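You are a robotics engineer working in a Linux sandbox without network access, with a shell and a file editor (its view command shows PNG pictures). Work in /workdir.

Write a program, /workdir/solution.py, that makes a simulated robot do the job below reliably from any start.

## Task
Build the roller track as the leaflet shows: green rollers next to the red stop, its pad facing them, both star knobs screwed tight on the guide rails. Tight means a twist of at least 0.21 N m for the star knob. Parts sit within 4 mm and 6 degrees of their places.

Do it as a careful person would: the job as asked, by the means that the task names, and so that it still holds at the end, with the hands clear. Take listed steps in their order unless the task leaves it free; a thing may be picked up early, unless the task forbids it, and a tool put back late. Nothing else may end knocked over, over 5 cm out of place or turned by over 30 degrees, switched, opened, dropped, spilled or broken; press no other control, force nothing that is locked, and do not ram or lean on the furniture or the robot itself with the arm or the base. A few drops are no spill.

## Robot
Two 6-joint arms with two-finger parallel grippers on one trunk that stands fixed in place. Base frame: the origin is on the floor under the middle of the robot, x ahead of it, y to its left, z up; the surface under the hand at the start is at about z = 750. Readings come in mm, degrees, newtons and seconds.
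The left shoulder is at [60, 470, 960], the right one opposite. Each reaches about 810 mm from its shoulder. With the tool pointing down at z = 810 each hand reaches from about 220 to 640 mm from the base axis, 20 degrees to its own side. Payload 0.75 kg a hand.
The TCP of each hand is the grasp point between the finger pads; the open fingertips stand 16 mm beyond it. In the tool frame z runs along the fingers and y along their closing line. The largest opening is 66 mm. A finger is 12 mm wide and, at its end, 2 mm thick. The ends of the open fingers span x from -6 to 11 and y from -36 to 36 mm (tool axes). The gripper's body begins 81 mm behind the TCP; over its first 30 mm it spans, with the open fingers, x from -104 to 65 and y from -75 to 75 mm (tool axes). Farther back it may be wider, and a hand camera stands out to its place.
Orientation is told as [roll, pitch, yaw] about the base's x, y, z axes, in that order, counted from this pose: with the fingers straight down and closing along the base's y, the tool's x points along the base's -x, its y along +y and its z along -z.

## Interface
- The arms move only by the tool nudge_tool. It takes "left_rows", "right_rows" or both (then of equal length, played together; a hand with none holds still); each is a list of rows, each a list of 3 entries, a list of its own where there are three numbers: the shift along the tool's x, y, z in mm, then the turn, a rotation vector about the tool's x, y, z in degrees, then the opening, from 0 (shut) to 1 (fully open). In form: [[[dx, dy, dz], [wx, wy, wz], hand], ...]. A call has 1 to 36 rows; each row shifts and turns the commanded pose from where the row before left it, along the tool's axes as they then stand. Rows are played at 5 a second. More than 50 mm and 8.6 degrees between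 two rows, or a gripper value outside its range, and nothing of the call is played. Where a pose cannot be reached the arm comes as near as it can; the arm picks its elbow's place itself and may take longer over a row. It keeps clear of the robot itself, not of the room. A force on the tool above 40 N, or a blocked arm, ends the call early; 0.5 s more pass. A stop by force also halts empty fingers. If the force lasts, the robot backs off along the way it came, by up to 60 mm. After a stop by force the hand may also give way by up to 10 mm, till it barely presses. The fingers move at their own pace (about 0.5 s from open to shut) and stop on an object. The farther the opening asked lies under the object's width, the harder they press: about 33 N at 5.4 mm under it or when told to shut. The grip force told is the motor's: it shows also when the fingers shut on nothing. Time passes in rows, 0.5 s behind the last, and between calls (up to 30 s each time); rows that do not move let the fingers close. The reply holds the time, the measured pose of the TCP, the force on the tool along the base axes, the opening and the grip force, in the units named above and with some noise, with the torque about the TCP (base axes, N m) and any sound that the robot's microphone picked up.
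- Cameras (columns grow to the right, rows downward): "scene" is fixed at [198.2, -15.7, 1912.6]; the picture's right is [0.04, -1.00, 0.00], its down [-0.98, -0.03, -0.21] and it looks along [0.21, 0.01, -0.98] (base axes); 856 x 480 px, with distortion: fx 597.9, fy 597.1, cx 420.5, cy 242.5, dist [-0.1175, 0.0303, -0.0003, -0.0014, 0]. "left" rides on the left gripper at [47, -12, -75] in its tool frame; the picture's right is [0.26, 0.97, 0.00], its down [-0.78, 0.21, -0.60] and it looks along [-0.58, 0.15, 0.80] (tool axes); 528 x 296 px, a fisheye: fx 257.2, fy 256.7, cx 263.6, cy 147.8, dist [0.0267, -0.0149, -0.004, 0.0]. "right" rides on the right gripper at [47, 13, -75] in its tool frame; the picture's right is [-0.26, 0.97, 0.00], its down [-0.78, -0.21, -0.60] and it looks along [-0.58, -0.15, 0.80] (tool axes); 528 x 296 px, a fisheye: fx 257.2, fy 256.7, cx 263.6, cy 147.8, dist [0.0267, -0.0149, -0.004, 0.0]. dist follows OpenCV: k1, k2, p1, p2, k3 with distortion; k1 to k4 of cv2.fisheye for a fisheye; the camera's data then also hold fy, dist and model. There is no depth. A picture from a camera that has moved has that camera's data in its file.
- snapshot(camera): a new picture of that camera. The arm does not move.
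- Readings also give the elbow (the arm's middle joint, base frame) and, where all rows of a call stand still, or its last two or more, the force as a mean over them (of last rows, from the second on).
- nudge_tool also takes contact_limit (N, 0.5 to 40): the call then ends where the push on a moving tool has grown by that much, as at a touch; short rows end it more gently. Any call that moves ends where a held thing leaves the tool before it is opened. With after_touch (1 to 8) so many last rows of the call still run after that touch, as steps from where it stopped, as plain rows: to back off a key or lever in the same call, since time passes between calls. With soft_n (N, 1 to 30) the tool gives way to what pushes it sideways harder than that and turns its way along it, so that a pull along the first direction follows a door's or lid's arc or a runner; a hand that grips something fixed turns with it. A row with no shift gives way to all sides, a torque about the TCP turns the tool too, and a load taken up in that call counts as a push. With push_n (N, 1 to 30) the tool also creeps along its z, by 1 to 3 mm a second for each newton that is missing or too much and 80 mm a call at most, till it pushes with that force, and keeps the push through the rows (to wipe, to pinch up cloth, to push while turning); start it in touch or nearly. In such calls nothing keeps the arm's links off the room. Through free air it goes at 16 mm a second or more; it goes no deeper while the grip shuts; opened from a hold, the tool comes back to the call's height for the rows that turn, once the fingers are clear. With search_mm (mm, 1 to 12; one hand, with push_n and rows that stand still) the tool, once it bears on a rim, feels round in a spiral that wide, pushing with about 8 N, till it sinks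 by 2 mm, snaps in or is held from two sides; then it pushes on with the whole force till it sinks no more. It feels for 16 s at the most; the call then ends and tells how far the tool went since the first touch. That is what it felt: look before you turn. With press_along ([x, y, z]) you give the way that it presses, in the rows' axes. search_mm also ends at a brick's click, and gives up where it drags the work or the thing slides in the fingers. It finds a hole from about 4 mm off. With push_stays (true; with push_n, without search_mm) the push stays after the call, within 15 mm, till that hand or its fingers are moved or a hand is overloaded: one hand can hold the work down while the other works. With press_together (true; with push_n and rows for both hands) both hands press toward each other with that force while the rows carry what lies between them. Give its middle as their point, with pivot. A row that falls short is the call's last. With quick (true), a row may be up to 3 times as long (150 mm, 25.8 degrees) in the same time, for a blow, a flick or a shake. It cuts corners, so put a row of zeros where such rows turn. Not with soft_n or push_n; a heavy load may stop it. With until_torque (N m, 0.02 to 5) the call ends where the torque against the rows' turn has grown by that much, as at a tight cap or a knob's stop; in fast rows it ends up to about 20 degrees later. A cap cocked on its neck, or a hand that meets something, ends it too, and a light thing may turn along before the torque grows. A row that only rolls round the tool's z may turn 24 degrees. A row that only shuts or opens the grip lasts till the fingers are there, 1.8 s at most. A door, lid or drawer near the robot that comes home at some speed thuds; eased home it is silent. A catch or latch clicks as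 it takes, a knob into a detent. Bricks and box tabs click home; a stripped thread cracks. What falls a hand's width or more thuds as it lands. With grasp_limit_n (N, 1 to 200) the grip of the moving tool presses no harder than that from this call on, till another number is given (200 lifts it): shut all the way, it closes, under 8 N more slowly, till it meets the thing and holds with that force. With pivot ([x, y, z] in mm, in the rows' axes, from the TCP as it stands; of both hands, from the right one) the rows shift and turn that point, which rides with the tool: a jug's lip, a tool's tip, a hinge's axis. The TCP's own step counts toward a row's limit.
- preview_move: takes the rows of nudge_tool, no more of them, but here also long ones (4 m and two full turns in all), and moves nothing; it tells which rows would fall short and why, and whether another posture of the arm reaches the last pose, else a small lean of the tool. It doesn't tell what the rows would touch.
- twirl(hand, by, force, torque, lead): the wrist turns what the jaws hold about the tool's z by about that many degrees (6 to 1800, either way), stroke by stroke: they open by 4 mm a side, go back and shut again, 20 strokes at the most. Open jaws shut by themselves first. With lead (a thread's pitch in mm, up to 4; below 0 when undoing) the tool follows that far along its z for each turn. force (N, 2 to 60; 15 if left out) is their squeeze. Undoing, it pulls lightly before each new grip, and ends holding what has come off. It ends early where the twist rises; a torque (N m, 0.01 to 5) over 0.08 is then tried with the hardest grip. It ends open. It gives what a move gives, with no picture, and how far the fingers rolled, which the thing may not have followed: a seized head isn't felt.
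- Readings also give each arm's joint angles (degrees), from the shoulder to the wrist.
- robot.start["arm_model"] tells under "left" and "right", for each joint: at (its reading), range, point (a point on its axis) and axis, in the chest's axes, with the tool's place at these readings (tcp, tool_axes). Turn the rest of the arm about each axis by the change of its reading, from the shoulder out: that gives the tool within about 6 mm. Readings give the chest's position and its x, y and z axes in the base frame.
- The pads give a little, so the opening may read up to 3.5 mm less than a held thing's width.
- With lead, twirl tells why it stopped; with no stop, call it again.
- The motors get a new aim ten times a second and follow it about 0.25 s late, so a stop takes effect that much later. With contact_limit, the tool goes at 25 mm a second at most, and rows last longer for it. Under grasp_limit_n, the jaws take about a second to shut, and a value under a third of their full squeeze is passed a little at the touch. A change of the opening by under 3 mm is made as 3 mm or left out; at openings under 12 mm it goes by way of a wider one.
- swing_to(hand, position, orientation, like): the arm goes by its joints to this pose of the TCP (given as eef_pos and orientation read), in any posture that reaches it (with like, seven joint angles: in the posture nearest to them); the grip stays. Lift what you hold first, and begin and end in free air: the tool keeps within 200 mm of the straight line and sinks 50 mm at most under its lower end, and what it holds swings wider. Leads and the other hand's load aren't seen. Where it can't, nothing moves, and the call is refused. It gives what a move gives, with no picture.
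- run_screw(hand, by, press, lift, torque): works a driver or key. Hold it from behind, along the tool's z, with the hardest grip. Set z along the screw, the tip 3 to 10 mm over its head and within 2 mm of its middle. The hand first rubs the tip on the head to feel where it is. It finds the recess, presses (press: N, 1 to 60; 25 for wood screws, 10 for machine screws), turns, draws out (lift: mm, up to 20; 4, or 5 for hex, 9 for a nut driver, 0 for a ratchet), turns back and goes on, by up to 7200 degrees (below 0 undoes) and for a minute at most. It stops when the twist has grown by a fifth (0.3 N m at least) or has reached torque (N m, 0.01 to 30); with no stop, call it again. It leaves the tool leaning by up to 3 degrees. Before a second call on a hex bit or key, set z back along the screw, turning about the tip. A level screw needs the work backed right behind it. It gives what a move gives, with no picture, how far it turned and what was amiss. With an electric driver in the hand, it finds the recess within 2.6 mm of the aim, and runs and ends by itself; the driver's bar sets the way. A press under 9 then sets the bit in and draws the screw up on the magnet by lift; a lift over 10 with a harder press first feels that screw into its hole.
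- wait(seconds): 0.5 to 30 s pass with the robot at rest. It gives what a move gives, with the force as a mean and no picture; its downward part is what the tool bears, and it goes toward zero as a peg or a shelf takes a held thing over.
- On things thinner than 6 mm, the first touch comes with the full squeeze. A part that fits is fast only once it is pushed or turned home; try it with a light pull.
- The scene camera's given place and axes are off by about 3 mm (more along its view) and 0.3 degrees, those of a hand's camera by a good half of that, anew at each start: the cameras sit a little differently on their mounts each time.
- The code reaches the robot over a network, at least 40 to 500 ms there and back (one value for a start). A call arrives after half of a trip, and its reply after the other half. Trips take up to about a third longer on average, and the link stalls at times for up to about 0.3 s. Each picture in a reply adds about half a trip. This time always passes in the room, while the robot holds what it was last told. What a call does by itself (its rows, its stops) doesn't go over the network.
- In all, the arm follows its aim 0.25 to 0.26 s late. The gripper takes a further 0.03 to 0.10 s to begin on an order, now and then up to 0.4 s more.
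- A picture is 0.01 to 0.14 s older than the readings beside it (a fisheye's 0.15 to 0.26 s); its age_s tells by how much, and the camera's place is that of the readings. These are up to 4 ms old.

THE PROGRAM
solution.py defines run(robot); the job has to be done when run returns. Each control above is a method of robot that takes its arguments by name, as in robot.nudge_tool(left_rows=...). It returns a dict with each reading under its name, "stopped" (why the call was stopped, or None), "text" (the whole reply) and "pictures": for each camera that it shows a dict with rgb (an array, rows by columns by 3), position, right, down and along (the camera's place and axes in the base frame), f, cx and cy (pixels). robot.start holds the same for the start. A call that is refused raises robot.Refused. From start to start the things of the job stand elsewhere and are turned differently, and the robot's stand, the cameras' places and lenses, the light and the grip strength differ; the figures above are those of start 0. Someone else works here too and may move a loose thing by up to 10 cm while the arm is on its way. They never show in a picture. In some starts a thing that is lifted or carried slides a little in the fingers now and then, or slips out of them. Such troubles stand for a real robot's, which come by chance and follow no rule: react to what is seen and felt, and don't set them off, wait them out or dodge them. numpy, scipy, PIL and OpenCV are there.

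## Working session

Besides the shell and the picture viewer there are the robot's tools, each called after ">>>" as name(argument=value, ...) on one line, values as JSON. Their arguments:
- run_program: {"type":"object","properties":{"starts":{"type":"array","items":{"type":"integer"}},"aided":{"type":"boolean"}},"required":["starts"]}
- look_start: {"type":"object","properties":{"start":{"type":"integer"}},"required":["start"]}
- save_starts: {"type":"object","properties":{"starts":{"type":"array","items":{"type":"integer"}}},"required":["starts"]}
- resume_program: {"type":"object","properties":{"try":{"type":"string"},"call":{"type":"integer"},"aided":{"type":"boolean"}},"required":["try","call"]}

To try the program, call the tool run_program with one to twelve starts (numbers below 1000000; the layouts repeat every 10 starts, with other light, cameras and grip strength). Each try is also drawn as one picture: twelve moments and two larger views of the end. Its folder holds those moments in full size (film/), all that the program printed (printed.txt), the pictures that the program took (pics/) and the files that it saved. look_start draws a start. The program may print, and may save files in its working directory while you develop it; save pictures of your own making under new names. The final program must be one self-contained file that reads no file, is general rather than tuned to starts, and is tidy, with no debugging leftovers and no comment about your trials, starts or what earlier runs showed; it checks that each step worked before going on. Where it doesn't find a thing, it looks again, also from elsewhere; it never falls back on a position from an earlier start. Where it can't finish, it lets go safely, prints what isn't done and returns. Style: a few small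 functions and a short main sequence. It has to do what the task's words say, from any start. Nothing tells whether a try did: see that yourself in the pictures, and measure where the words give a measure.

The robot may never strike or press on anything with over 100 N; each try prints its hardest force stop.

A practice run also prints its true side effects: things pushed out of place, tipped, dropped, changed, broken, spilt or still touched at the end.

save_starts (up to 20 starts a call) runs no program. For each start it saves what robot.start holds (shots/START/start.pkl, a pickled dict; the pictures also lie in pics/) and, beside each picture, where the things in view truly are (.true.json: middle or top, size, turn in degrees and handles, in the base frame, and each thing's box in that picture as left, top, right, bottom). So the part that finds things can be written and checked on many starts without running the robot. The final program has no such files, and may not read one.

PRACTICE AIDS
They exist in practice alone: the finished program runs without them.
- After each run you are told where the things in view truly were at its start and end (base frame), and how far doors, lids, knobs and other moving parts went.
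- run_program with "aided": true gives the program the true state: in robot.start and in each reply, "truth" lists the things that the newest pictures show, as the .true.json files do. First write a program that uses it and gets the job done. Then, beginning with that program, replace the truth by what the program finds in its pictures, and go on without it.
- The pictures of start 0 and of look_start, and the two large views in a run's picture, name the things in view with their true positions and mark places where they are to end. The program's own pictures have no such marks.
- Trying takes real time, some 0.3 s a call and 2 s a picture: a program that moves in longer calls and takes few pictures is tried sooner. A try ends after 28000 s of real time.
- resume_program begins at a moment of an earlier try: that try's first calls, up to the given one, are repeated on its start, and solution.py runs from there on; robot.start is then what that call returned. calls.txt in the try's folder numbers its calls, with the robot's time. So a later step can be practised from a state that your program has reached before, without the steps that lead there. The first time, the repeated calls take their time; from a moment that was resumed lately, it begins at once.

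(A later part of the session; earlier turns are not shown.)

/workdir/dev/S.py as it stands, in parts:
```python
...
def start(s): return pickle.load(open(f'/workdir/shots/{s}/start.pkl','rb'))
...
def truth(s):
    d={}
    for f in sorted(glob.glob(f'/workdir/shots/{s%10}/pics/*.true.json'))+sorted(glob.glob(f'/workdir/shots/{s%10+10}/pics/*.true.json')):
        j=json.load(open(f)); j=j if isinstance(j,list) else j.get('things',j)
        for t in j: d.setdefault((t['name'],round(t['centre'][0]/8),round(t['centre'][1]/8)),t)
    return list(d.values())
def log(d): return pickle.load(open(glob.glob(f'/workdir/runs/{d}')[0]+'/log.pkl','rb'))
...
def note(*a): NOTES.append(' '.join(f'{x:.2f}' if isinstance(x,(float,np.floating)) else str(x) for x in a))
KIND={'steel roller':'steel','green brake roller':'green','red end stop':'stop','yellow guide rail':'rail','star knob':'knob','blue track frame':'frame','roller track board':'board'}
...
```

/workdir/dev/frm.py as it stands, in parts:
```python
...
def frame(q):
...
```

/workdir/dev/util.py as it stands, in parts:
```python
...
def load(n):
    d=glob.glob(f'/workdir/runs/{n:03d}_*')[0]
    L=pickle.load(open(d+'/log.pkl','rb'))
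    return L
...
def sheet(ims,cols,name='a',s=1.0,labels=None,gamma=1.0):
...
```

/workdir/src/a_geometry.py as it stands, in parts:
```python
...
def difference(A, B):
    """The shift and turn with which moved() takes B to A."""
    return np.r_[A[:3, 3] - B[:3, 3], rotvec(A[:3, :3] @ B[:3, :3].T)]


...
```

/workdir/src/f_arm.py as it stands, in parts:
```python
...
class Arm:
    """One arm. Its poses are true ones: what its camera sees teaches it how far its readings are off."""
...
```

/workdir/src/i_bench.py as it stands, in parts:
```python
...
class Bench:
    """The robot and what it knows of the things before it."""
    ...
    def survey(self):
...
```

```bash
cd /workdir; cat src/h_room.py src/i_bench.py; cat dev/S.py dev/rec.py dev/mk dev/e5.py
```

```text
# ---------------------------------------------------------------- free room

CELL, MAP_CORNER, MAP_SIZE = 2.0, np.array([60.0, -800.0]), (420, 800)
MAP_POINTS = np.stack(np.indices(MAP_SIZE), -1) * CELL + MAP_CORNER
FINGER_POINTS = np.vstack([box(xs, ys, [z]) for xs, ys, z in (
    ((-6, 2, 10), (0, 3), 16), ((-6, 2, 11), (0, 7), 6), ((-10, 2, 13), (2, 12), -8),
    ((-16, 0, 16), (4, 20), -25), ((-27, 0, 28), (7, 27), -50))])
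BODY_POINTS = np.vstack([box(*(np.linspace(a, b, (b - a) // step + 2) for (a, b), step in zip(sides, (28, 28, 70))))
                         for sides in HAND_BODY])


def cells(points):
    return tuple(np.clip(np.round((points[..., k] - MAP_CORNER[k]) / CELL), 0, MAP_SIZE[k] - 1).astype(int) for k in (0, 1))


def height_map(things):
    """The top of these things over each cell of the table."""
    heights = np.full(MAP_SIZE, TABLE, np.float32)
    for thing in things:
        for (_, corners), planes in zip(thing.shape.solids, thing.shape.planes):
            patch = tuple(slice(k.min(), k.max() + 1) for k in cells(apply(thing.T, corners)))
            planes = planes @ inv(thing.T)
            upward = planes[:, 2] > 0
            z = -(MAP_POINTS[patch] @ planes[:, :2].T + planes[:, 3]) / (planes[:, 2] + np.where(upward, 1e-6, -1e-6))
            top = z[..., upward].min(-1)
            heights[patch] = np.maximum(heights[patch], top * (top > z[..., ~upward].max(-1)))
    return heights


def grown(image, by):
    return cv2.dilate(image, cv2.getStructuringElement(cv2.MORPH_ELLIPSE, (2 * round(by / CELL) + 1,) * 2))


def strain(q):
    """How awkward postures are; infinite beyond what the arm does well."""
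    room = np.minimum(q - [-100, -90, STRAIGHT_ELBOW + 7, -110, 14, -168], [100, 64, 168, 110, 121, 168] - q)
    return np.where(room.min(-1) > 0, np.exp(-abs(room) / 10) @ [1, 1, 3, 1, 1, 1], np.inf)


class Room:
    """Where a hand fits in among some things."""

    def __init__(self, things):
        self.heights = height_map(things)
        self.near, self.about, self.far = (grown(self.heights, by) for by in (2, 6, 16))

    def effort(self, arm, tools, openings=WIDE_OPEN):
        """How hard each tool pose is to take; infinite if it is out of reach or the hand would touch something."""
        efforts = strain(arm.joints(tools))
        able = np.isfinite(efforts)
        tools, half = tools[able], np.broadcast_to(openings, able.shape)[able, None, None] / 2

        def above(points, heights):
            points = points @ tools[:, :3, :3].transpose(0, 2, 1) + tools[:, None, :3, 3]
            return np.min(points[..., 2] - heights[cells(points)], axis=1)

        fingers = np.concatenate([(FINGER_POINTS + half * Y) * [1, side, 1] for side in (1, -1)], axis=1)
        tips, around, body = above(fingers, self.near), above(fingers, self.about), above(BODY_POINTS, self.far)
        cramp = np.exp(-abs(tips) / 1.5) * 2 + 0.7 * (around < 0) + 2 * np.exp(-abs(body) / 8)
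        efforts[able] += np.where((tips > 0.8) & (body > 4), cramp, np.inf)
        return efforts


# ---------------------------------------------------------------- the bench

LEVEL = doubt((1, 1, 0), (0, 0, 0.2))
SHIFTED = doubt((6, 6, 0), (0, 0, 1))
LOOSE = doubt((12, 12, 5), (4, 4, 12))
GOOD = 0.5


class Bench:
    """The robot and what it knows of the things before it."""

    def __init__(self, robot):
        self.robot = robot
        self.arms = self.left, self.right = Arm(robot, "left"), Arm(robot, "right")
        self.left.other, self.right.other = self.right, self.left
        picture = robot.start["pictures"]["scene"]
        self.scene = View(picture, camera_pose(picture), unsure=doubt(4, 0.3))
        self.board = self.frame = None
        self.parts, self.fitted = [], []

    def things(self, without=()):
        return [thing for thing in (self.board, self.frame, *self.parts) if thing not in without]

    def room(self, *without):
        return Room(self.things(without) + [Thing("fittings", self.board.T)])

    def park(self, arm):
        """Folds an arm where it hides least of the table from the scene camera."""
        table = box(range(240, 730, 60), range(-600, 601, 60), [TABLE + 20])

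        def hidden(q):
            hides = [t.shape.hides(apply(inv(t.T), self.scene.eye), apply(inv(t.T), table), 10) for t in arm.outline(q)]
            return np.any(hides, axis=0).sum() + abs(q[0]) / 50

        q = min((np.array([turn * arm.side, -45, 125, 0, 100, 0.0]) for turn in range(-45, 76, 15)), key=hidden)
        if abs(q - arm.q).max() > 5:
            arm.travel(arm.tool_at(q, arm.errors))

    def overview(self):
        """A picture from the scene camera, with the arms out of the way."""
        for arm in self.arms:
            self.park(arm)
        self.scene = View(self.robot.snapshot(camera="scene")["pictures"]["scene"], self.scene.T, unsure=self.scene.doubt)
        for thing in self.left.outline(self.left.q) + self.right.outline(self.right.q):
            self.scene.cover(thing.shape, thing.T)
        return self.scene

    def hand_view(self, arm):
        view = View(self.robot.snapshot(camera=arm.hand)["pictures"][arm.hand], arm.T, arm.mount, q=arm.q)
        for thing in arm.fingers(arm.T) + arm.other.outline(arm.other.q):
            view.cover(thing.shape, thing.T)
        return view

    def view_from_afar(self, arm, target):
        """Looks at a point from the posture about which least is known, and learns from what it sees."""
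        turns = [rot(yaw * Z) @ rot(pitch * Y) @ rot(roll * X) @ DOWN
                 for yaw in range(0, 360, 30) for pitch in (-15, 5, 25) for roll in (-15, 15)]
        tools = np.array([arm.lifted(pose(target - R @ [-50, 0, 210], R)) for R in turns])
        efforts = self.room().effort(arm, tools)
        slopes = [arm.slopes(q) * [[1], [1], [1], [4], [4], [4]] for q in arm.joints(tools)]
        gains = [np.log(np.trace(J @ arm.doubt @ J.T)) for J in slopes]
        arm.travel(tools[np.argmin(efforts + abs(arm.joints(tools) - arm.q).max(1) / 300 - gains)])
        view = self.hand_view(arm)
        arm.learn(view, self.things())
        return view

    def find(self, kind, view, witnesses, near=None):
        """Adds the missing parts of a kind that one view suggests and that the witnesses (views) bear out."""
        ground = Room([self.board, self.frame, *self.fitted]).far
        step = 150 if view is self.scene else 50
        spots = box(np.arange(-225, 226, step) + self.board.T[0, 3], np.arange(-600, 601, step), [0])
        spots[:, 2] = ground[cells(spots)]
        spots = spots[norm(spots - view.eye, axis=1) < 10 * step + 1000 * (view is self.scene)]
        if near is not None:
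            spots = spots[norm(spots - near, axis=1) < 130 + step]
        turn = int(600 / SHAPES[kind].radius)
        poses = [pose(spot + height * Z) @ spin @ turned(tilt) for spot in spots
                 for tilt, height, period in RESTS[kind][:2] for spin in spins(turn, min(period, 180))]
        for score, T in distinct(sightings(view, kind, poses, 0.6 * step), 16, shift=25, turn=25):
            if self.missing(kind) and not self.taken(kind, T):
                part = self.identify(kind, T, view.eye, witnesses, ground)
                note("  cand", kind, score, part.T[:3, 3].round(), part.support, part.samples)
                if part.support > GOOD and not self.taken(kind, part.T):
                    self.parts.append(part)

    def identify(self, kind, T, eye, views, ground):
        """The way of lying that the views bear out best, for a part that was sighted at about this pose."""
        sight = T[:3, 3] + np.outer(np.arange(120, -120, -2), unit(eye - T[:3, 3]))
        poses = []
        for tilt, height, period in RESTS[kind]:
            at = pose(sight[np.argmax(sight[:, 2] < ground[cells(sight)] + height)], rot(heading(T[:, 0]) * Z))
            poses += [at @ spin @ turned(tilt) for spin in spins(30 if kind == "knob" else 180, period)]
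        views = [view for view in views if sample(view.free, view.project(apply(T, SHAPES[kind].corners))).any()]
        return best_fit(views, kind, poses, LOOSE, 8, self.things())

    def taken(self, kind, T):
        """Whether a known thing is where this one would be."""
        core = apply(T, np.outer(np.linspace(-0.6, 0.6, 9), SHAPES[kind].radius * X))
        return any(thing.shape.distance(apply(inv(thing.T), core)).min() < 0 for thing in self.things([self.board]))

    def missing(self, kind):
        return COUNTS[kind] - sum(part.kind == kind for part in self.parts)

    def survey(self):
        view = self.overview()
        self.board = find_large(view, "board", (495, 0, BOARD_TOP), [turned(a * Z) for a in range(-12, 13, 2)])
        self.frame = find_large(view, "frame", self.board.T[:3, 3], spins(3, 180))
        self.frame = best_fit([view], "frame", [self.frame.T @ R for R in spins(180)], SHIFTED, 5)
        self.board.doubt, self.frame.doubt = SHIFTED, doubt(0, 0)
        views = [view]
        for arm in self.arms:
            for x, y in ((0, 130), (-90, 400), (-90, 100), (80, 420), (30, 180), (-20, 330)):
                views.append(self.view_from_afar(arm, apply(self.board.T, (x, y * arm.side, 0))))
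            self.park(arm)
        return views


# loads the source parts into this namespace
import glob,sys,pickle,json,time
for _f in sorted(glob.glob('/workdir/src/[a-z]_*.py')): exec(compile(open(_f).read(),_f,'exec'))
from util import *
np.set_printoptions(suppress=True,linewidth=200,precision=2)
def rd(r,h): return pose(r[h+'_eef_pos'], Rotation.from_euler('xyz', r[h+'_orientation'], degrees=True).as_matrix() @ DOWN)
def start(s): return pickle.load(open(f'/workdir/shots/{s}/start.pkl','rb'))
def draw(view,things,s=2.0,gamma=0.8,blockers=()):
    im=cv2.resize(view.lens['rgb'],None,fx=s,fy=s,interpolation=cv2.INTER_CUBIC); im=(255*(im/255.)**gamma).astype(np.uint8)
    cs,_=cv2.findContours(cv2.resize(view.free,None,fx=s,fy=s),cv2.RETR_LIST,cv2.CHAIN_APPROX_NONE); cv2.drawContours(im,cs,-1,(0,160,160),1)
    for t in things:
        m=Matches(view,t,list(things)+list(blockers),2); w=m.pull(0.8)[3]
        for p,k in zip(m.pixels,w):
            cv2.circle(im,tuple((((p+.5)*s-.5)*8).astype(int)),8,(0,255,0) if k>0.4 else (255,0,0),-1,cv2.LINE_AA,3)
    return im
class Fake:
    def __init__(s,st): s.start=st
def truth(s):
    d={}
    for f in sorted(glob.glob(f'/workdir/shots/{s%10}/pics/*.true.json'))+sorted(glob.glob(f'/workdir/shots/{s%10+10}/pics/*.true.json')):
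        j=json.load(open(f)); j=j if isinstance(j,list) else j.get('things',j)
        for t in j: d.setdefault((t['name'],round(t['centre'][0]/8),round(t['centre'][1]/8)),t)
    return list(d.values())
def log(d): return pickle.load(open(glob.glob(f'/workdir/runs/{d}')[0]+'/log.pkl','rb'))
NOTES=[]
def note(*a): NOTES.append(' '.join(f'{x:.2f}' if isinstance(x,(float,np.floating)) else str(x) for x in a))
KIND={'steel roller':'steel','green brake roller':'green','red end stop':'stop','yellow guide rail':'rail','star knob':'knob','blue track frame':'frame','roller track board':'board'}
def compare(b,T):
    o=[]
    for p in b.parts:
        t=min((t for t in T if KIND.get(t['name'])==p.kind),key=lambda t:norm(t['centre']-p.T[:3,3])); e=norm(t['centre']-p.T[:3,3])
        o.append(f"{p.kind[:3]} {e:.0f}/{p.support:.2f}"+(f"/t{angle(p.T[:3,2],Z):.0f}:{t['tilt']}" if p.kind in('stop','knob') else '')+(f"/h{heading(p.T[:,0]):.0f}" if p.kind=='rail' else '')+('!!' if e>20 else ''))
    return ' '.join(o)+' MISSING '*any(b.missing(k) for k in COUNTS)+' '.join(k for k in COUNTS if b.missing(k))
import pickle,time,traceback
np.set_printoptions(suppress=True,linewidth=200,precision=2)
LOG=[]
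class Rec:
    def __init__(s,robot): s._r=robot; s.start=robot.start; s.Refused=robot.Refused; LOG.clear(); LOG.append(('start',{},robot.start))
    def __getattr__(s,n):
        if n.startswith('_'): raise AttributeError(n)
        def f(**k):
            r=getattr(s._r,n)(**k); LOG.append((n,k,r)); return r
        return f
NOTES=[]
def note(*a): NOTES.append(f'{len(LOG)-1} '+' '.join(f'{x:.2f}' if isinstance(x,float) else str(x) for x in a))
def save():
    pickle.dump(LOG,open('log.pkl','wb')); open('notes.txt','w').write('\n'.join(NOTES)+'\n')
_run=globals().get('run')
def run(robot):
    try: _run(Rec(robot))
    finally: save()
#!/bin/bash
cd /workdir/dev; cat ../src/[a-y]_*.py "$@" rec.py > ../solution.py
def run(robot):
    b=Bench(robot); l=Arm.learn
    def learn(a,v): d=difference(v.T,a.T); l(a,v); note(a.hand,a.q.round(),d,b.board.support,b.frame.support,b.frame.T[:2,3])
    Arm.learn=learn
    b.survey(); b.overview()
    for a in b.arms: note(a.errors)
```

View /workdir/start0/pics/000_scene.png

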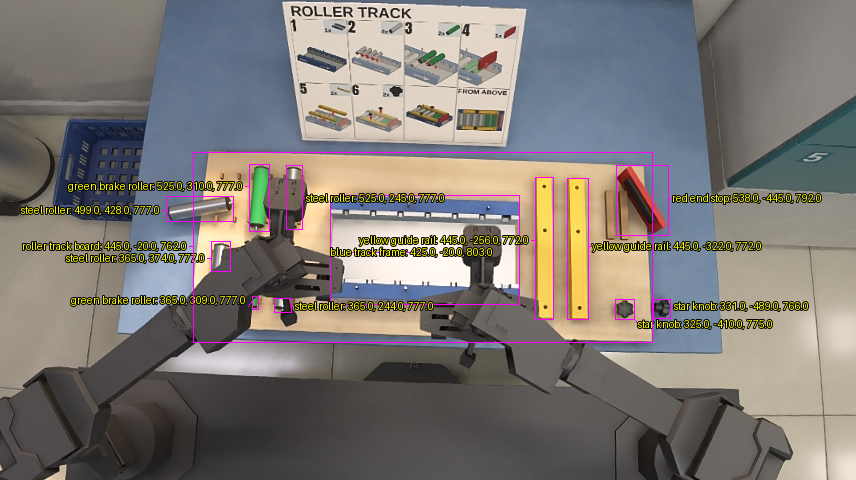

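```bash
cd /workdir; cat dev/util.py dev/sv.py dev/t.py dev/mock.py; ls runs/007_start2 runs/007_start2/pics; python3 - <<'E'
import pickle
L=pickle.load(open('/workdir/runs/007_start2/log.pkl','rb'))
for t in L[0][2]['truth']: print(t)
print([ (n,list(k)) for n,k,r in L])
print(L[1][2]['text'])
E
```

```text
import numpy as np, cv2, pickle, glob
def load(n):
    d=glob.glob(f'/workdir/runs/{n:03d}_*')[0]
    L=pickle.load(open(d+'/log.pkl','rb'))
    return L
def pic(L,i,c=None):
    p=L[i][2]['pictures']; return p[c] if c else list(p.values())[0]
def sheet(ims,cols,name='a',s=1.0,labels=None,gamma=1.0):
    o=[]
    for k,im in enumerate(ims):
        im=cv2.resize(np.ascontiguousarray(im),None,fx=s,fy=s,interpolation=cv2.INTER_CUBIC if s>1 else cv2.INTER_AREA)
        if gamma!=1: im=(255*(im/255.)**gamma).astype(np.uint8)
        if labels is not None: cv2.putText(im,str(labels[k]),(4,16),0,0.55,(255,0,255),2)
        o.append(im)
    H=max(i.shape[0] for i in o); W=max(i.shape[1] for i in o)
    o=[np.pad(i,((0,H-i.shape[0]),(0,W-i.shape[1]),(0,0))) for i in o]
    while len(o)%cols: o.append(o[0]*0)
    cv2.imwrite(f'/workdir/v/{name}.png',np.vstack([np.hstack(o[i:i+cols]) for i in range(0,len(o),cols)])[...,::-1])
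def plot(x,y,c=None,W=260,H=200,title=''):
    x,y=np.array(x,float),np.array(y,float); im=np.full((H,W,3),255,np.uint8)
    x0,x1,y0,y1=min(x.min(),0),max(x.max(),0)+1e-9,min(y.min(),0),max(y.max(),0)+1e-9
    f=lambda a,b:(int(10+(a-x0)/(x1-x0)*(W-20)),int(H-15-(b-y0)/(y1-y0)*(H-30)))
    cv2.line(im,f(x0,0),f(x1,0),(150,)*3); cv2.line(im,f(0,y0),f(0,y1),(150,)*3)
    for i in range(len(x)):
        k=0 if c is None else float(np.clip(c[i],-1,1)); cv2.circle(im,f(x[i],y[i]),2,(int(128+127*k),int(160-160*abs(k)),int(128-127*k)),-1)
    cv2.putText(im,f'{title} x {x0:.2f}..{x1:.2f} y {y0:.2f}..{y1:.2f}',(2,10),0,.36,(0,0,0)); cv2.rectangle(im,(0,0),(W-1,H-1),(0,0,0))
    return im
from S import *
class Play:
    def __init__(s,L): s.L=L; s.start=L[0][2]; s.i=0
    def snapshot(s,camera): return s.L[s.i][2]
def survey(d):
    L=log(d); P=Play(L); b=Bench(P); b.park=lambda a:None; views=[]
    for i,(n,k,r) in enumerate(L):
        P.i=i
        if 'clock' in r: [a.note(r) for a in b.arms]
        elif k['camera']=='scene':
            if views: break
            v=b.overview(); views.append(v)
            b.board = find_large(v, "board", (495, 0, BOARD_TOP), [turned(a * Z) for a in range(-12, 13, 2)])
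            b.frame = find_large(v, "frame", b.board.T[:3, 3], spins(3, 180))
            b.frame = best_fit([v], "frame", [b.frame.T @ R for R in spins(180)], SHIFTED, 5); b.board.doubt, b.frame.doubt = doubt(0, 0), SHIFTED
        else:
            a=getattr(b,k['camera']); a.errors[-6:] = a.doubt[-6:] = a.doubt[:, -6:] = 0; a.doubt[-6:, -6:] = ARM_DOUBT[-6:, -6:]
            v=b.hand_view(a); fit([v], b.things(), np.clip(2*np.sqrt(np.diag(v.doubt) @ [1, 1, 1, 20, 20, 20]), 12, 40)); a.learn(v); views.append(v)
    return b,views
if __name__=='__main__':
    b,V=survey('007_start14'); sheet([draw(v,b.things(),1.0) for v in V[1:]]+[cv2.resize(draw(V[0],b.things(),1.0),(528,296))],3)
from S import *
for s in map(int,sys.argv[1:]):
    st=start(s); t0=time.time(); R=Fake(st); R.snapshot=lambda camera:st; b=Bench(R); b.park=lambda a:0; b.view_from_afar=lambda *a:0
    v=b.survey()[0]; t1=time.time(); NOTES.clear()
    for k in COUNTS: b.find(k,v,[v])
    print(s,'%.0f+%.0fs'%(t1-t0,time.time()-t1),len(NOTES),compare(b,truth(s)))
from S import *
class Mock:
    Refused=RuntimeError
    def __init__(s,n): s.start=start(n); s.r=dict(s.start,stopped=None); s.T={h:rd(s.start,h) for h in('left','right')}; s.rows=0
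    def snapshot(s,camera): return s.start
    def nudge_tool(s,**k):
        for h in s.T:
            for row in k.get(h+'_rows',[]):
                assert norm(row[0])<50 and norm(row[1])<8.6,row; s.T[h]=s.T[h]@pose(row[0],rot(row[1])); s.r[h+'_opening']=row[2]*66; s.rows+=1
            s.r[h+'_eef_pos']=s.T[h][:3,3]; s.r[h+'_orientation']=Rotation.from_matrix(s.T[h][:3,:3]@DOWN).as_euler('xyz',degrees=True)
        json.dumps(k); return dict(s.r)
if __name__=='__main__':
    import os; os.chdir('/tmp'); exec(open('/workdir/solution.py').read()); m=Mock(int(sys.argv[1])); t0=time.time(); run(m); print('\n'.join(NOTES),m.rows,time.time()-t0)
runs/007_start2:
calls.txt
film
film.png
log.pkl
notes.txt
pics
printed.txt
solution.py

runs/007_start2/pics:
000_left.json
000_left.png
000_right.json
000_right.png
000_scene.json
000_scene.png
004_scene.json
004_scene.png
007_left.json
007_left.png
010_left.json
010_left.png
012_left.json
012_left.png
015_left.json
015_left.png
018_left.json
018_left.png
020_left.json
020_left.png
025_right.json
025_right.png
028_right.json
028_right.png
030_right.json
030_right.png
033_right.json
033_right.png
035_right.json
035_right.png
038_right.json
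038_right.png
040_scene.json
040_scene.png
{'name': 'blue track frame', 'centre': [442.0, 42.0, 803.0], 'size': [360.0, 196.0, 82.0], 'yaw': -55.0, 'tilt': 0, 'foot_top_z': [762.0, 844.0]}
{'name': 'steel roller', 'centre': [365.0, 294.0, 777.0], 'size': [30.0, 136.0, 30.0], 'yaw': -90.0, 'tilt': 3, 'foot_top_z': [761.0, 793.0]}
{'name': 'steel roller', 'centre': [368.0, 483.0, 776.0], 'size': [30.0, 136.0, 30.0], 'yaw': 150.0, 'tilt': 12, 'foot_top_z': [748.0, 805.0]}
{'name': 'steel roller', 'centre': [525.0, 295.0, 777.0], 'size': [30.0, 136.0, 30.0], 'yaw': -90.0, 'tilt': 3, 'foot_top_z': [761.0, 793.0]}
{'name': 'steel roller', 'centre': [525.0, 425.0, 777.0], 'size': [30.0, 136.0, 30.0], 'yaw': -90.0, 'tilt': 3, 'foot_top_z': [761.0, 793.0]}
{'name': 'green brake roller', 'centre': [365.0, 359.0, 777.0], 'size': [30.0, 136.0, 30.0], 'yaw': -90.0, 'tilt': 3, 'foot_top_z': [761.0, 793.0]}
{'name': 'green brake roller', 'centre': [525.0, 360.0, 777.0], 'size': [30.0, 136.0, 30.0], 'yaw': -90.0, 'tilt': 3, 'foot_top_z': [761.0, 793.0]}
{'name': 'red end stop', 'centre': [526.0, -476.0, 766.0], 'size': [20.0, 136.0, 60.0], 'yaw': 90.0, 'tilt': 94, 'foot_top_z': [750.0, 783.0]}
{'name': 'yellow guide rail', 'centre': [445.0, -206.0, 772.0], 'size': [280.0, 30.0, 20.0], 'yaw': -180.0, 'tilt': 0, 'foot_top_z': [762.0, 782.0]}
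{'name': 'yellow guide rail', 'centre': [445.0, -272.0, 772.0], 'size': [280.0, 30.0, 20.0], 'yaw': -180.0, 'tilt': 0, 'foot_top_z': [762.0, 782.0]}
{'name': 'star knob', 'centre': [321.0, -472.0, 763.0], 'size': [33.0, 33.0, 26.0], 'yaw': 51.0, 'tilt': 180, 'foot_top_z': [750.0, 776.0]}
{'name': 'star knob', 'centre': [374.0, -325.0, 775.0], 'size': [33.0, 33.0, 26.0], 'yaw': 147.0, 'tilt': 0, 'foot_top_z': [762.0, 788.0]}
{'name': 'roller track board', 'centre': [445.0, 30.0, 762.0], 'size': [900.0, 360.0, 25.0], 'yaw': -90.0, 'tilt': 0, 'foot_top_z': [750.0, 775.0]}
[('start', []), ('nudge_tool', ['left_rows']), ('nudge_tool', ['right_rows']), ('snapshot', ['camera']), ('nudge_tool', ['left_rows']), ('snapshot', ['camera']), ('nudge_tool', ['left_rows']), ('snapshot', ['camera']), ('nudge_tool', ['left_rows']), ('snapshot', ['camera']), ('nudge_tool', ['left_rows']), ('snapshot', ['camera']), ('nudge_tool', ['left_rows']), ('snapshot', ['camera']), ('nudge_tool', ['left_rows']), ('snapshot', ['camera']), ('nudge_tool', ['left_rows']), ('nudge_tool', ['right_rows']), ('snapshot', ['camera']), ('nudge_tool', ['right_rows']), ('snapshot', ['camera']), ('nudge_tool', ['right_rows']), ('snapshot', ['camera']), ('nudge_tool', ['right_rows']), ('snapshot', ['camera']), ('nudge_tool', ['right_rows']), ('snapshot', ['camera']), ('nudge_tool', ['right_rows']), ('snapshot', ['camera']), ('nudge_tool', ['right_rows']), ('snapshot', ['camera'])]
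clock: 2.7
left_eef_pos: [208.0, 511.7, 1099.0]
left_orientation: [-0.8, 0.0, 14.8]
left_force: [7.3, 1.1, 3.9]
left_ft_torque: [0.19, -0.34, 0.08]
left_opening: 66.0
left_grip_force: 0.1
left_joint angles: [-16.7, -38.2, 0.0, 115.4, 0.8, 102.8, -1.7]
left_elbow: [-73.0, 429.9, 1233.1]
right_eef_pos: [350.0, -41.2, 989.1]
right_orientation: [-0.8, 0.4, 0.3]
right_force: [5.2, 8.6, 3.2]
right_ft_torque: [-0.25, 0.12, -0.06]
right_opening: 66.0
right_grip_force: 0.0
right_joint angles: [56.0, 35.1, 0.0, 51.5, 0.0, 94.3, 55.6]
right_elbow: [184.1, -287.1, 1170.9]
left joints allow a turn about the tool's z of: [170.0, -170.0]
chest position: [0.1, -0.1, 960.1]
chest axes: [[1.0, 0.0, 0.0], [0.0, 1.0, 0.0], [0.0, 0.0, 1.0]]
```

```bash
cd /workdir/dev; export OMP_NUM_THREADS=1 OPENBLAS_NUM_THREADS=1; python3 - <<'E'
from S import *
for s in range(10):
    T=truth(s)
    print(s,' | '.join(f"{KIND.get(t['name'],t['name'])[:3]} {t['centre'][0]:.0f},{t['centre'][1]:.0f},{t['centre'][2]-750:.0f} y{t['yaw']:.0f} t{t['tilt']}" for t in sorted(T,key=lambda t:KIND.get(t['name'],'z')) if KIND.get(t['name']) not in('rail',)))
sheet([start(s)['pictures']['scene']['rgb'][60:400,110:750] for s in range(10)],3,s=0.85,labels=range(10))
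E
```

```text
0 boa 445,-20,12 y-90 t0 | fra 425,-20,53 y-90 t0 | gre 365,309,27 y-90 t3 | gre 525,310,27 y-90 t3 | kno 325,-410,25 y90 t0 | kno 331,-489,16 y-6 t90 | ste 365,244,27 y-90 t3 | ste 365,374,27 y-90 t3 | ste 525,245,27 y-90 t3 | ste 499,428,27 y12 t9 | ste 525,244,27 y-90 t3 | sto 538,-445,42 y-60 t0
1 boa 545,-20,12 y-90 t0 | fra 521,4,53 y81 t0 | gre 465,309,27 y-90 t3 | gre 625,309,27 y-90 t3 | kno 460,-373,25 y1 t0 | kno 485,-446,25 y0 t0 | ste 465,244,27 y-90 t3 | ste 471,571,15 y-114 t144 | ste 625,244,27 y-90 t3 | ste 549,491,15 y-53 t117 | sto 627,-478,30 y-95 t0
2 boa 445,30,12 y-90 t0 | fra 442,42,53 y-55 t0 | gre 365,359,27 y-90 t3 | gre 525,360,27 y-90 t3 | kno 321,-472,13 y51 t180 | kno 374,-325,25 y147 t0 | ste 365,294,27 y-90 t3 | ste 368,483,26 y150 t12 | ste 525,295,27 y-90 t3 | ste 525,425,27 y-90 t3 | sto 526,-476,16 y90 t94
3 boa 545,30,12 y-90 t0 | fra 561,34,53 y79 t0 | gre 465,359,27 y-90 t3 | gre 625,360,27 y-90 t3 | kno 432,-392,25 y126 t0 | kno 493,-330,25 y3 t0 | ste 465,294,27 y-90 t3 | ste 504,478,27 y-89 t9 | ste 625,295,27 y-90 t3 | ste 693,469,27 y3 t9 | sto 700,-321,42 y-89 t0
4 boa 445,-20,12 y-90 t0 | fra 474,-40,53 y-89 t0 | gre 365,309,27 y-90 t3 | gre 525,310,27 y-90 t3 | kno 275,-362,25 y2 t0 | kno 366,-432,25 y-128 t0 | ste 365,244,27 y-90 t3 | ste 466,523,15 y59 t18 | ste 525,245,27 y-90 t3 | ste 569,561,15 y-73 t135 | ste 525,244,27 y-90 t3 | sto 562,-515,10 y98 t90 | lea 771,-63,133 y-85 t0
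5 boa 445,-20,12 y-90 t0 | fra 425,-20,53 y-90 t0 | gre 365,309,27 y-90 t3 | gre 525,309,27 y-90 t3 | kno 318,-444,25 y165 t0 | kno 393,-383,25 y24 t0 | ste 291,149,27 y-1 t9 | ste 365,374,27 y-90 t3 | ste 525,244,27 y-90 t3 | ste 525,374,27 y-90 t3 | sto 605,-397,42 y66 t0
6 boa 445,30,12 y-90 t0 | fra 425,30,53 y-90 t0 | gre 365,359,27 y-90 t3 | gre 525,360,27 y-90 t3 | kno 305,-401,25 y-161 t0 | kno 399,-321,25 y-83 t0 | ste 365,294,27 y-90 t3 | ste 373,564,15 y97 t81 | ste 525,295,27 y-90 t3 | ste 525,425,27 y-90 t3 | sto 596,-413,42 y-172 t0
7 boa 445,-20,12 y-90 t0 | fra 425,-20,53 y-90 t0 | gre 365,309,27 y-90 t3 | gre 525,309,27 y-90 t3 | kno 268,-465,25 y146 t0 | kno 335,-392,25 y92 t0 | ste 365,244,27 y-90 t3 | ste 365,374,27 y-90 t3 | ste 596,159,27 y173 t9 | ste 525,374,27 y-90 t3 | sto 515,-401,42 y-90 t0
8 boa 445,30,12 y-90 t0 | fra 487,64,53 y87 t0 | gre 365,359,27 y-90 t3 | gre 525,359,27 y-90 t3 | kno 357,-492,13 y107 t180 | kno 379,-344,25 y-126 t0 | kno 357,-491,13 y107 t180 | ste 365,294,27 y-90 t3 | ste 405,586,15 y-125 t117 | ste 525,294,27 y-90 t3 | ste 576,585,15 y-125 t63 | sto 460,-436,30 y-81 t0
9 boa 445,-20,12 y-90 t0 | fra 404,-24,53 y80 t0 | gre 365,309,27 y-90 t3 | gre 520,344,27 y3 t9 | kno 288,-467,25 y64 t0 | kno 409,-479,13 y-53 t0 | ste 365,244,27 y-90 t3 | ste 326,512,15 y-91 t45 | ste 525,244,27 y-90 t3 | ste 596,441,25 y9 t13 | sto 527,-457,42 y-56 t0 | lea 764,-98,133 y-82 t0
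```

View /workdir/v/a.png

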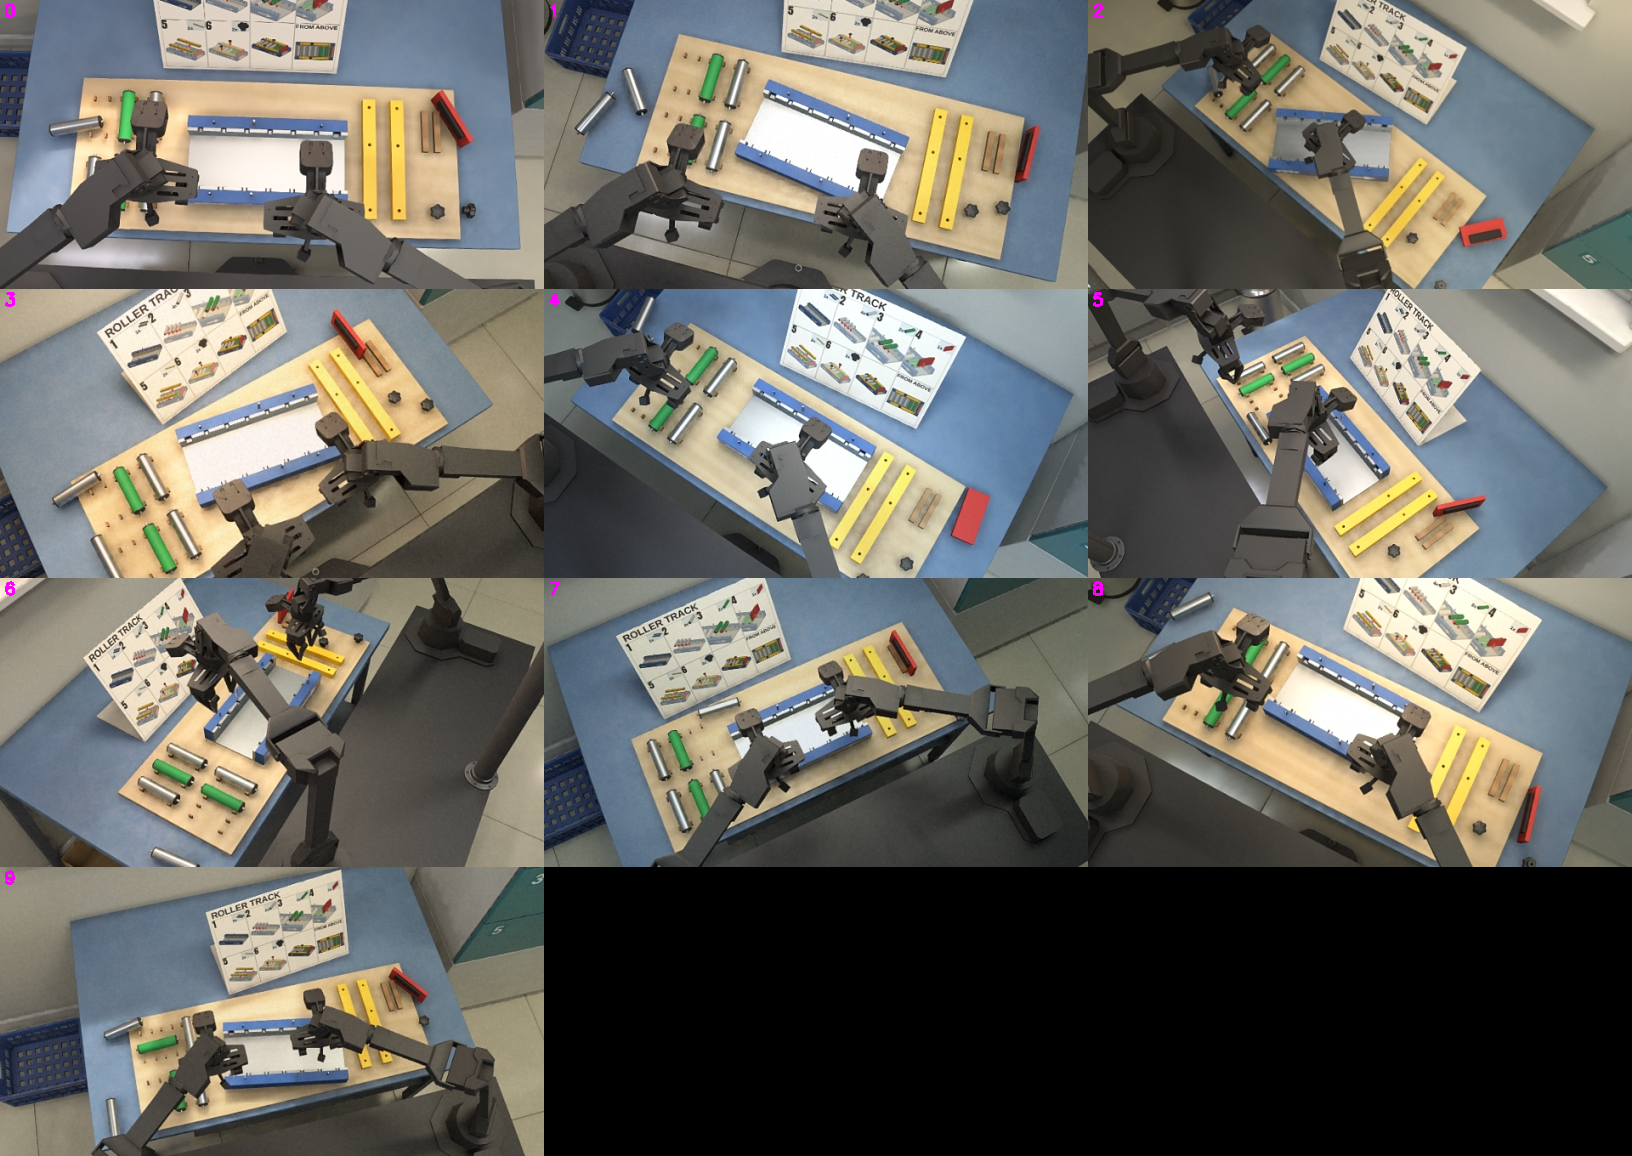

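```bash
cd /workdir/dev; export OMP_NUM_THREADS=1 OPENBLAS_NUM_THREADS=1; cat > e5.py <<'E'
def run(robot):
    b=Bench(robot); l=Arm.learn
    def learn(a,v,*k): T=a.T; l(a,v,*k); note(a.hand,a.q.round(),difference(v.T,T),b.board.support,b.frame.support,b.frame.T[:2,3])
    Arm.learn=learn
    b.survey()
    for a in b.arms: note(a.errors)
E
./mk e5.py; python3 mock.py 0 | tail -3
```

```text
29 right [-14.   5. 105.  17.  79. -80.] [-0.03  0.17  0.05 -0.01  0.    0.03] 0.12 0.22 [426.82 -13.48]
30 [-2.45  1.4  -0.24  2.17 -2.52 -1.52  5.89 -8.97 -3.12  0.42  0.66 -0.48  0.46  0.09 -0.05  0.18  0.56 -0.02  0.    0.    0.    0.    0.    0.  ]
30 [ 0.29  1.82  0.78  2.41  0.6  -0.89 13.13  4.55 -9.89 -0.88  0.43  0.41  0.21 -0.16  0.34  0.18 -0.1  -0.01  0.    0.    0.    0.    0.    0.  ] 255 7.7393670082092285
```

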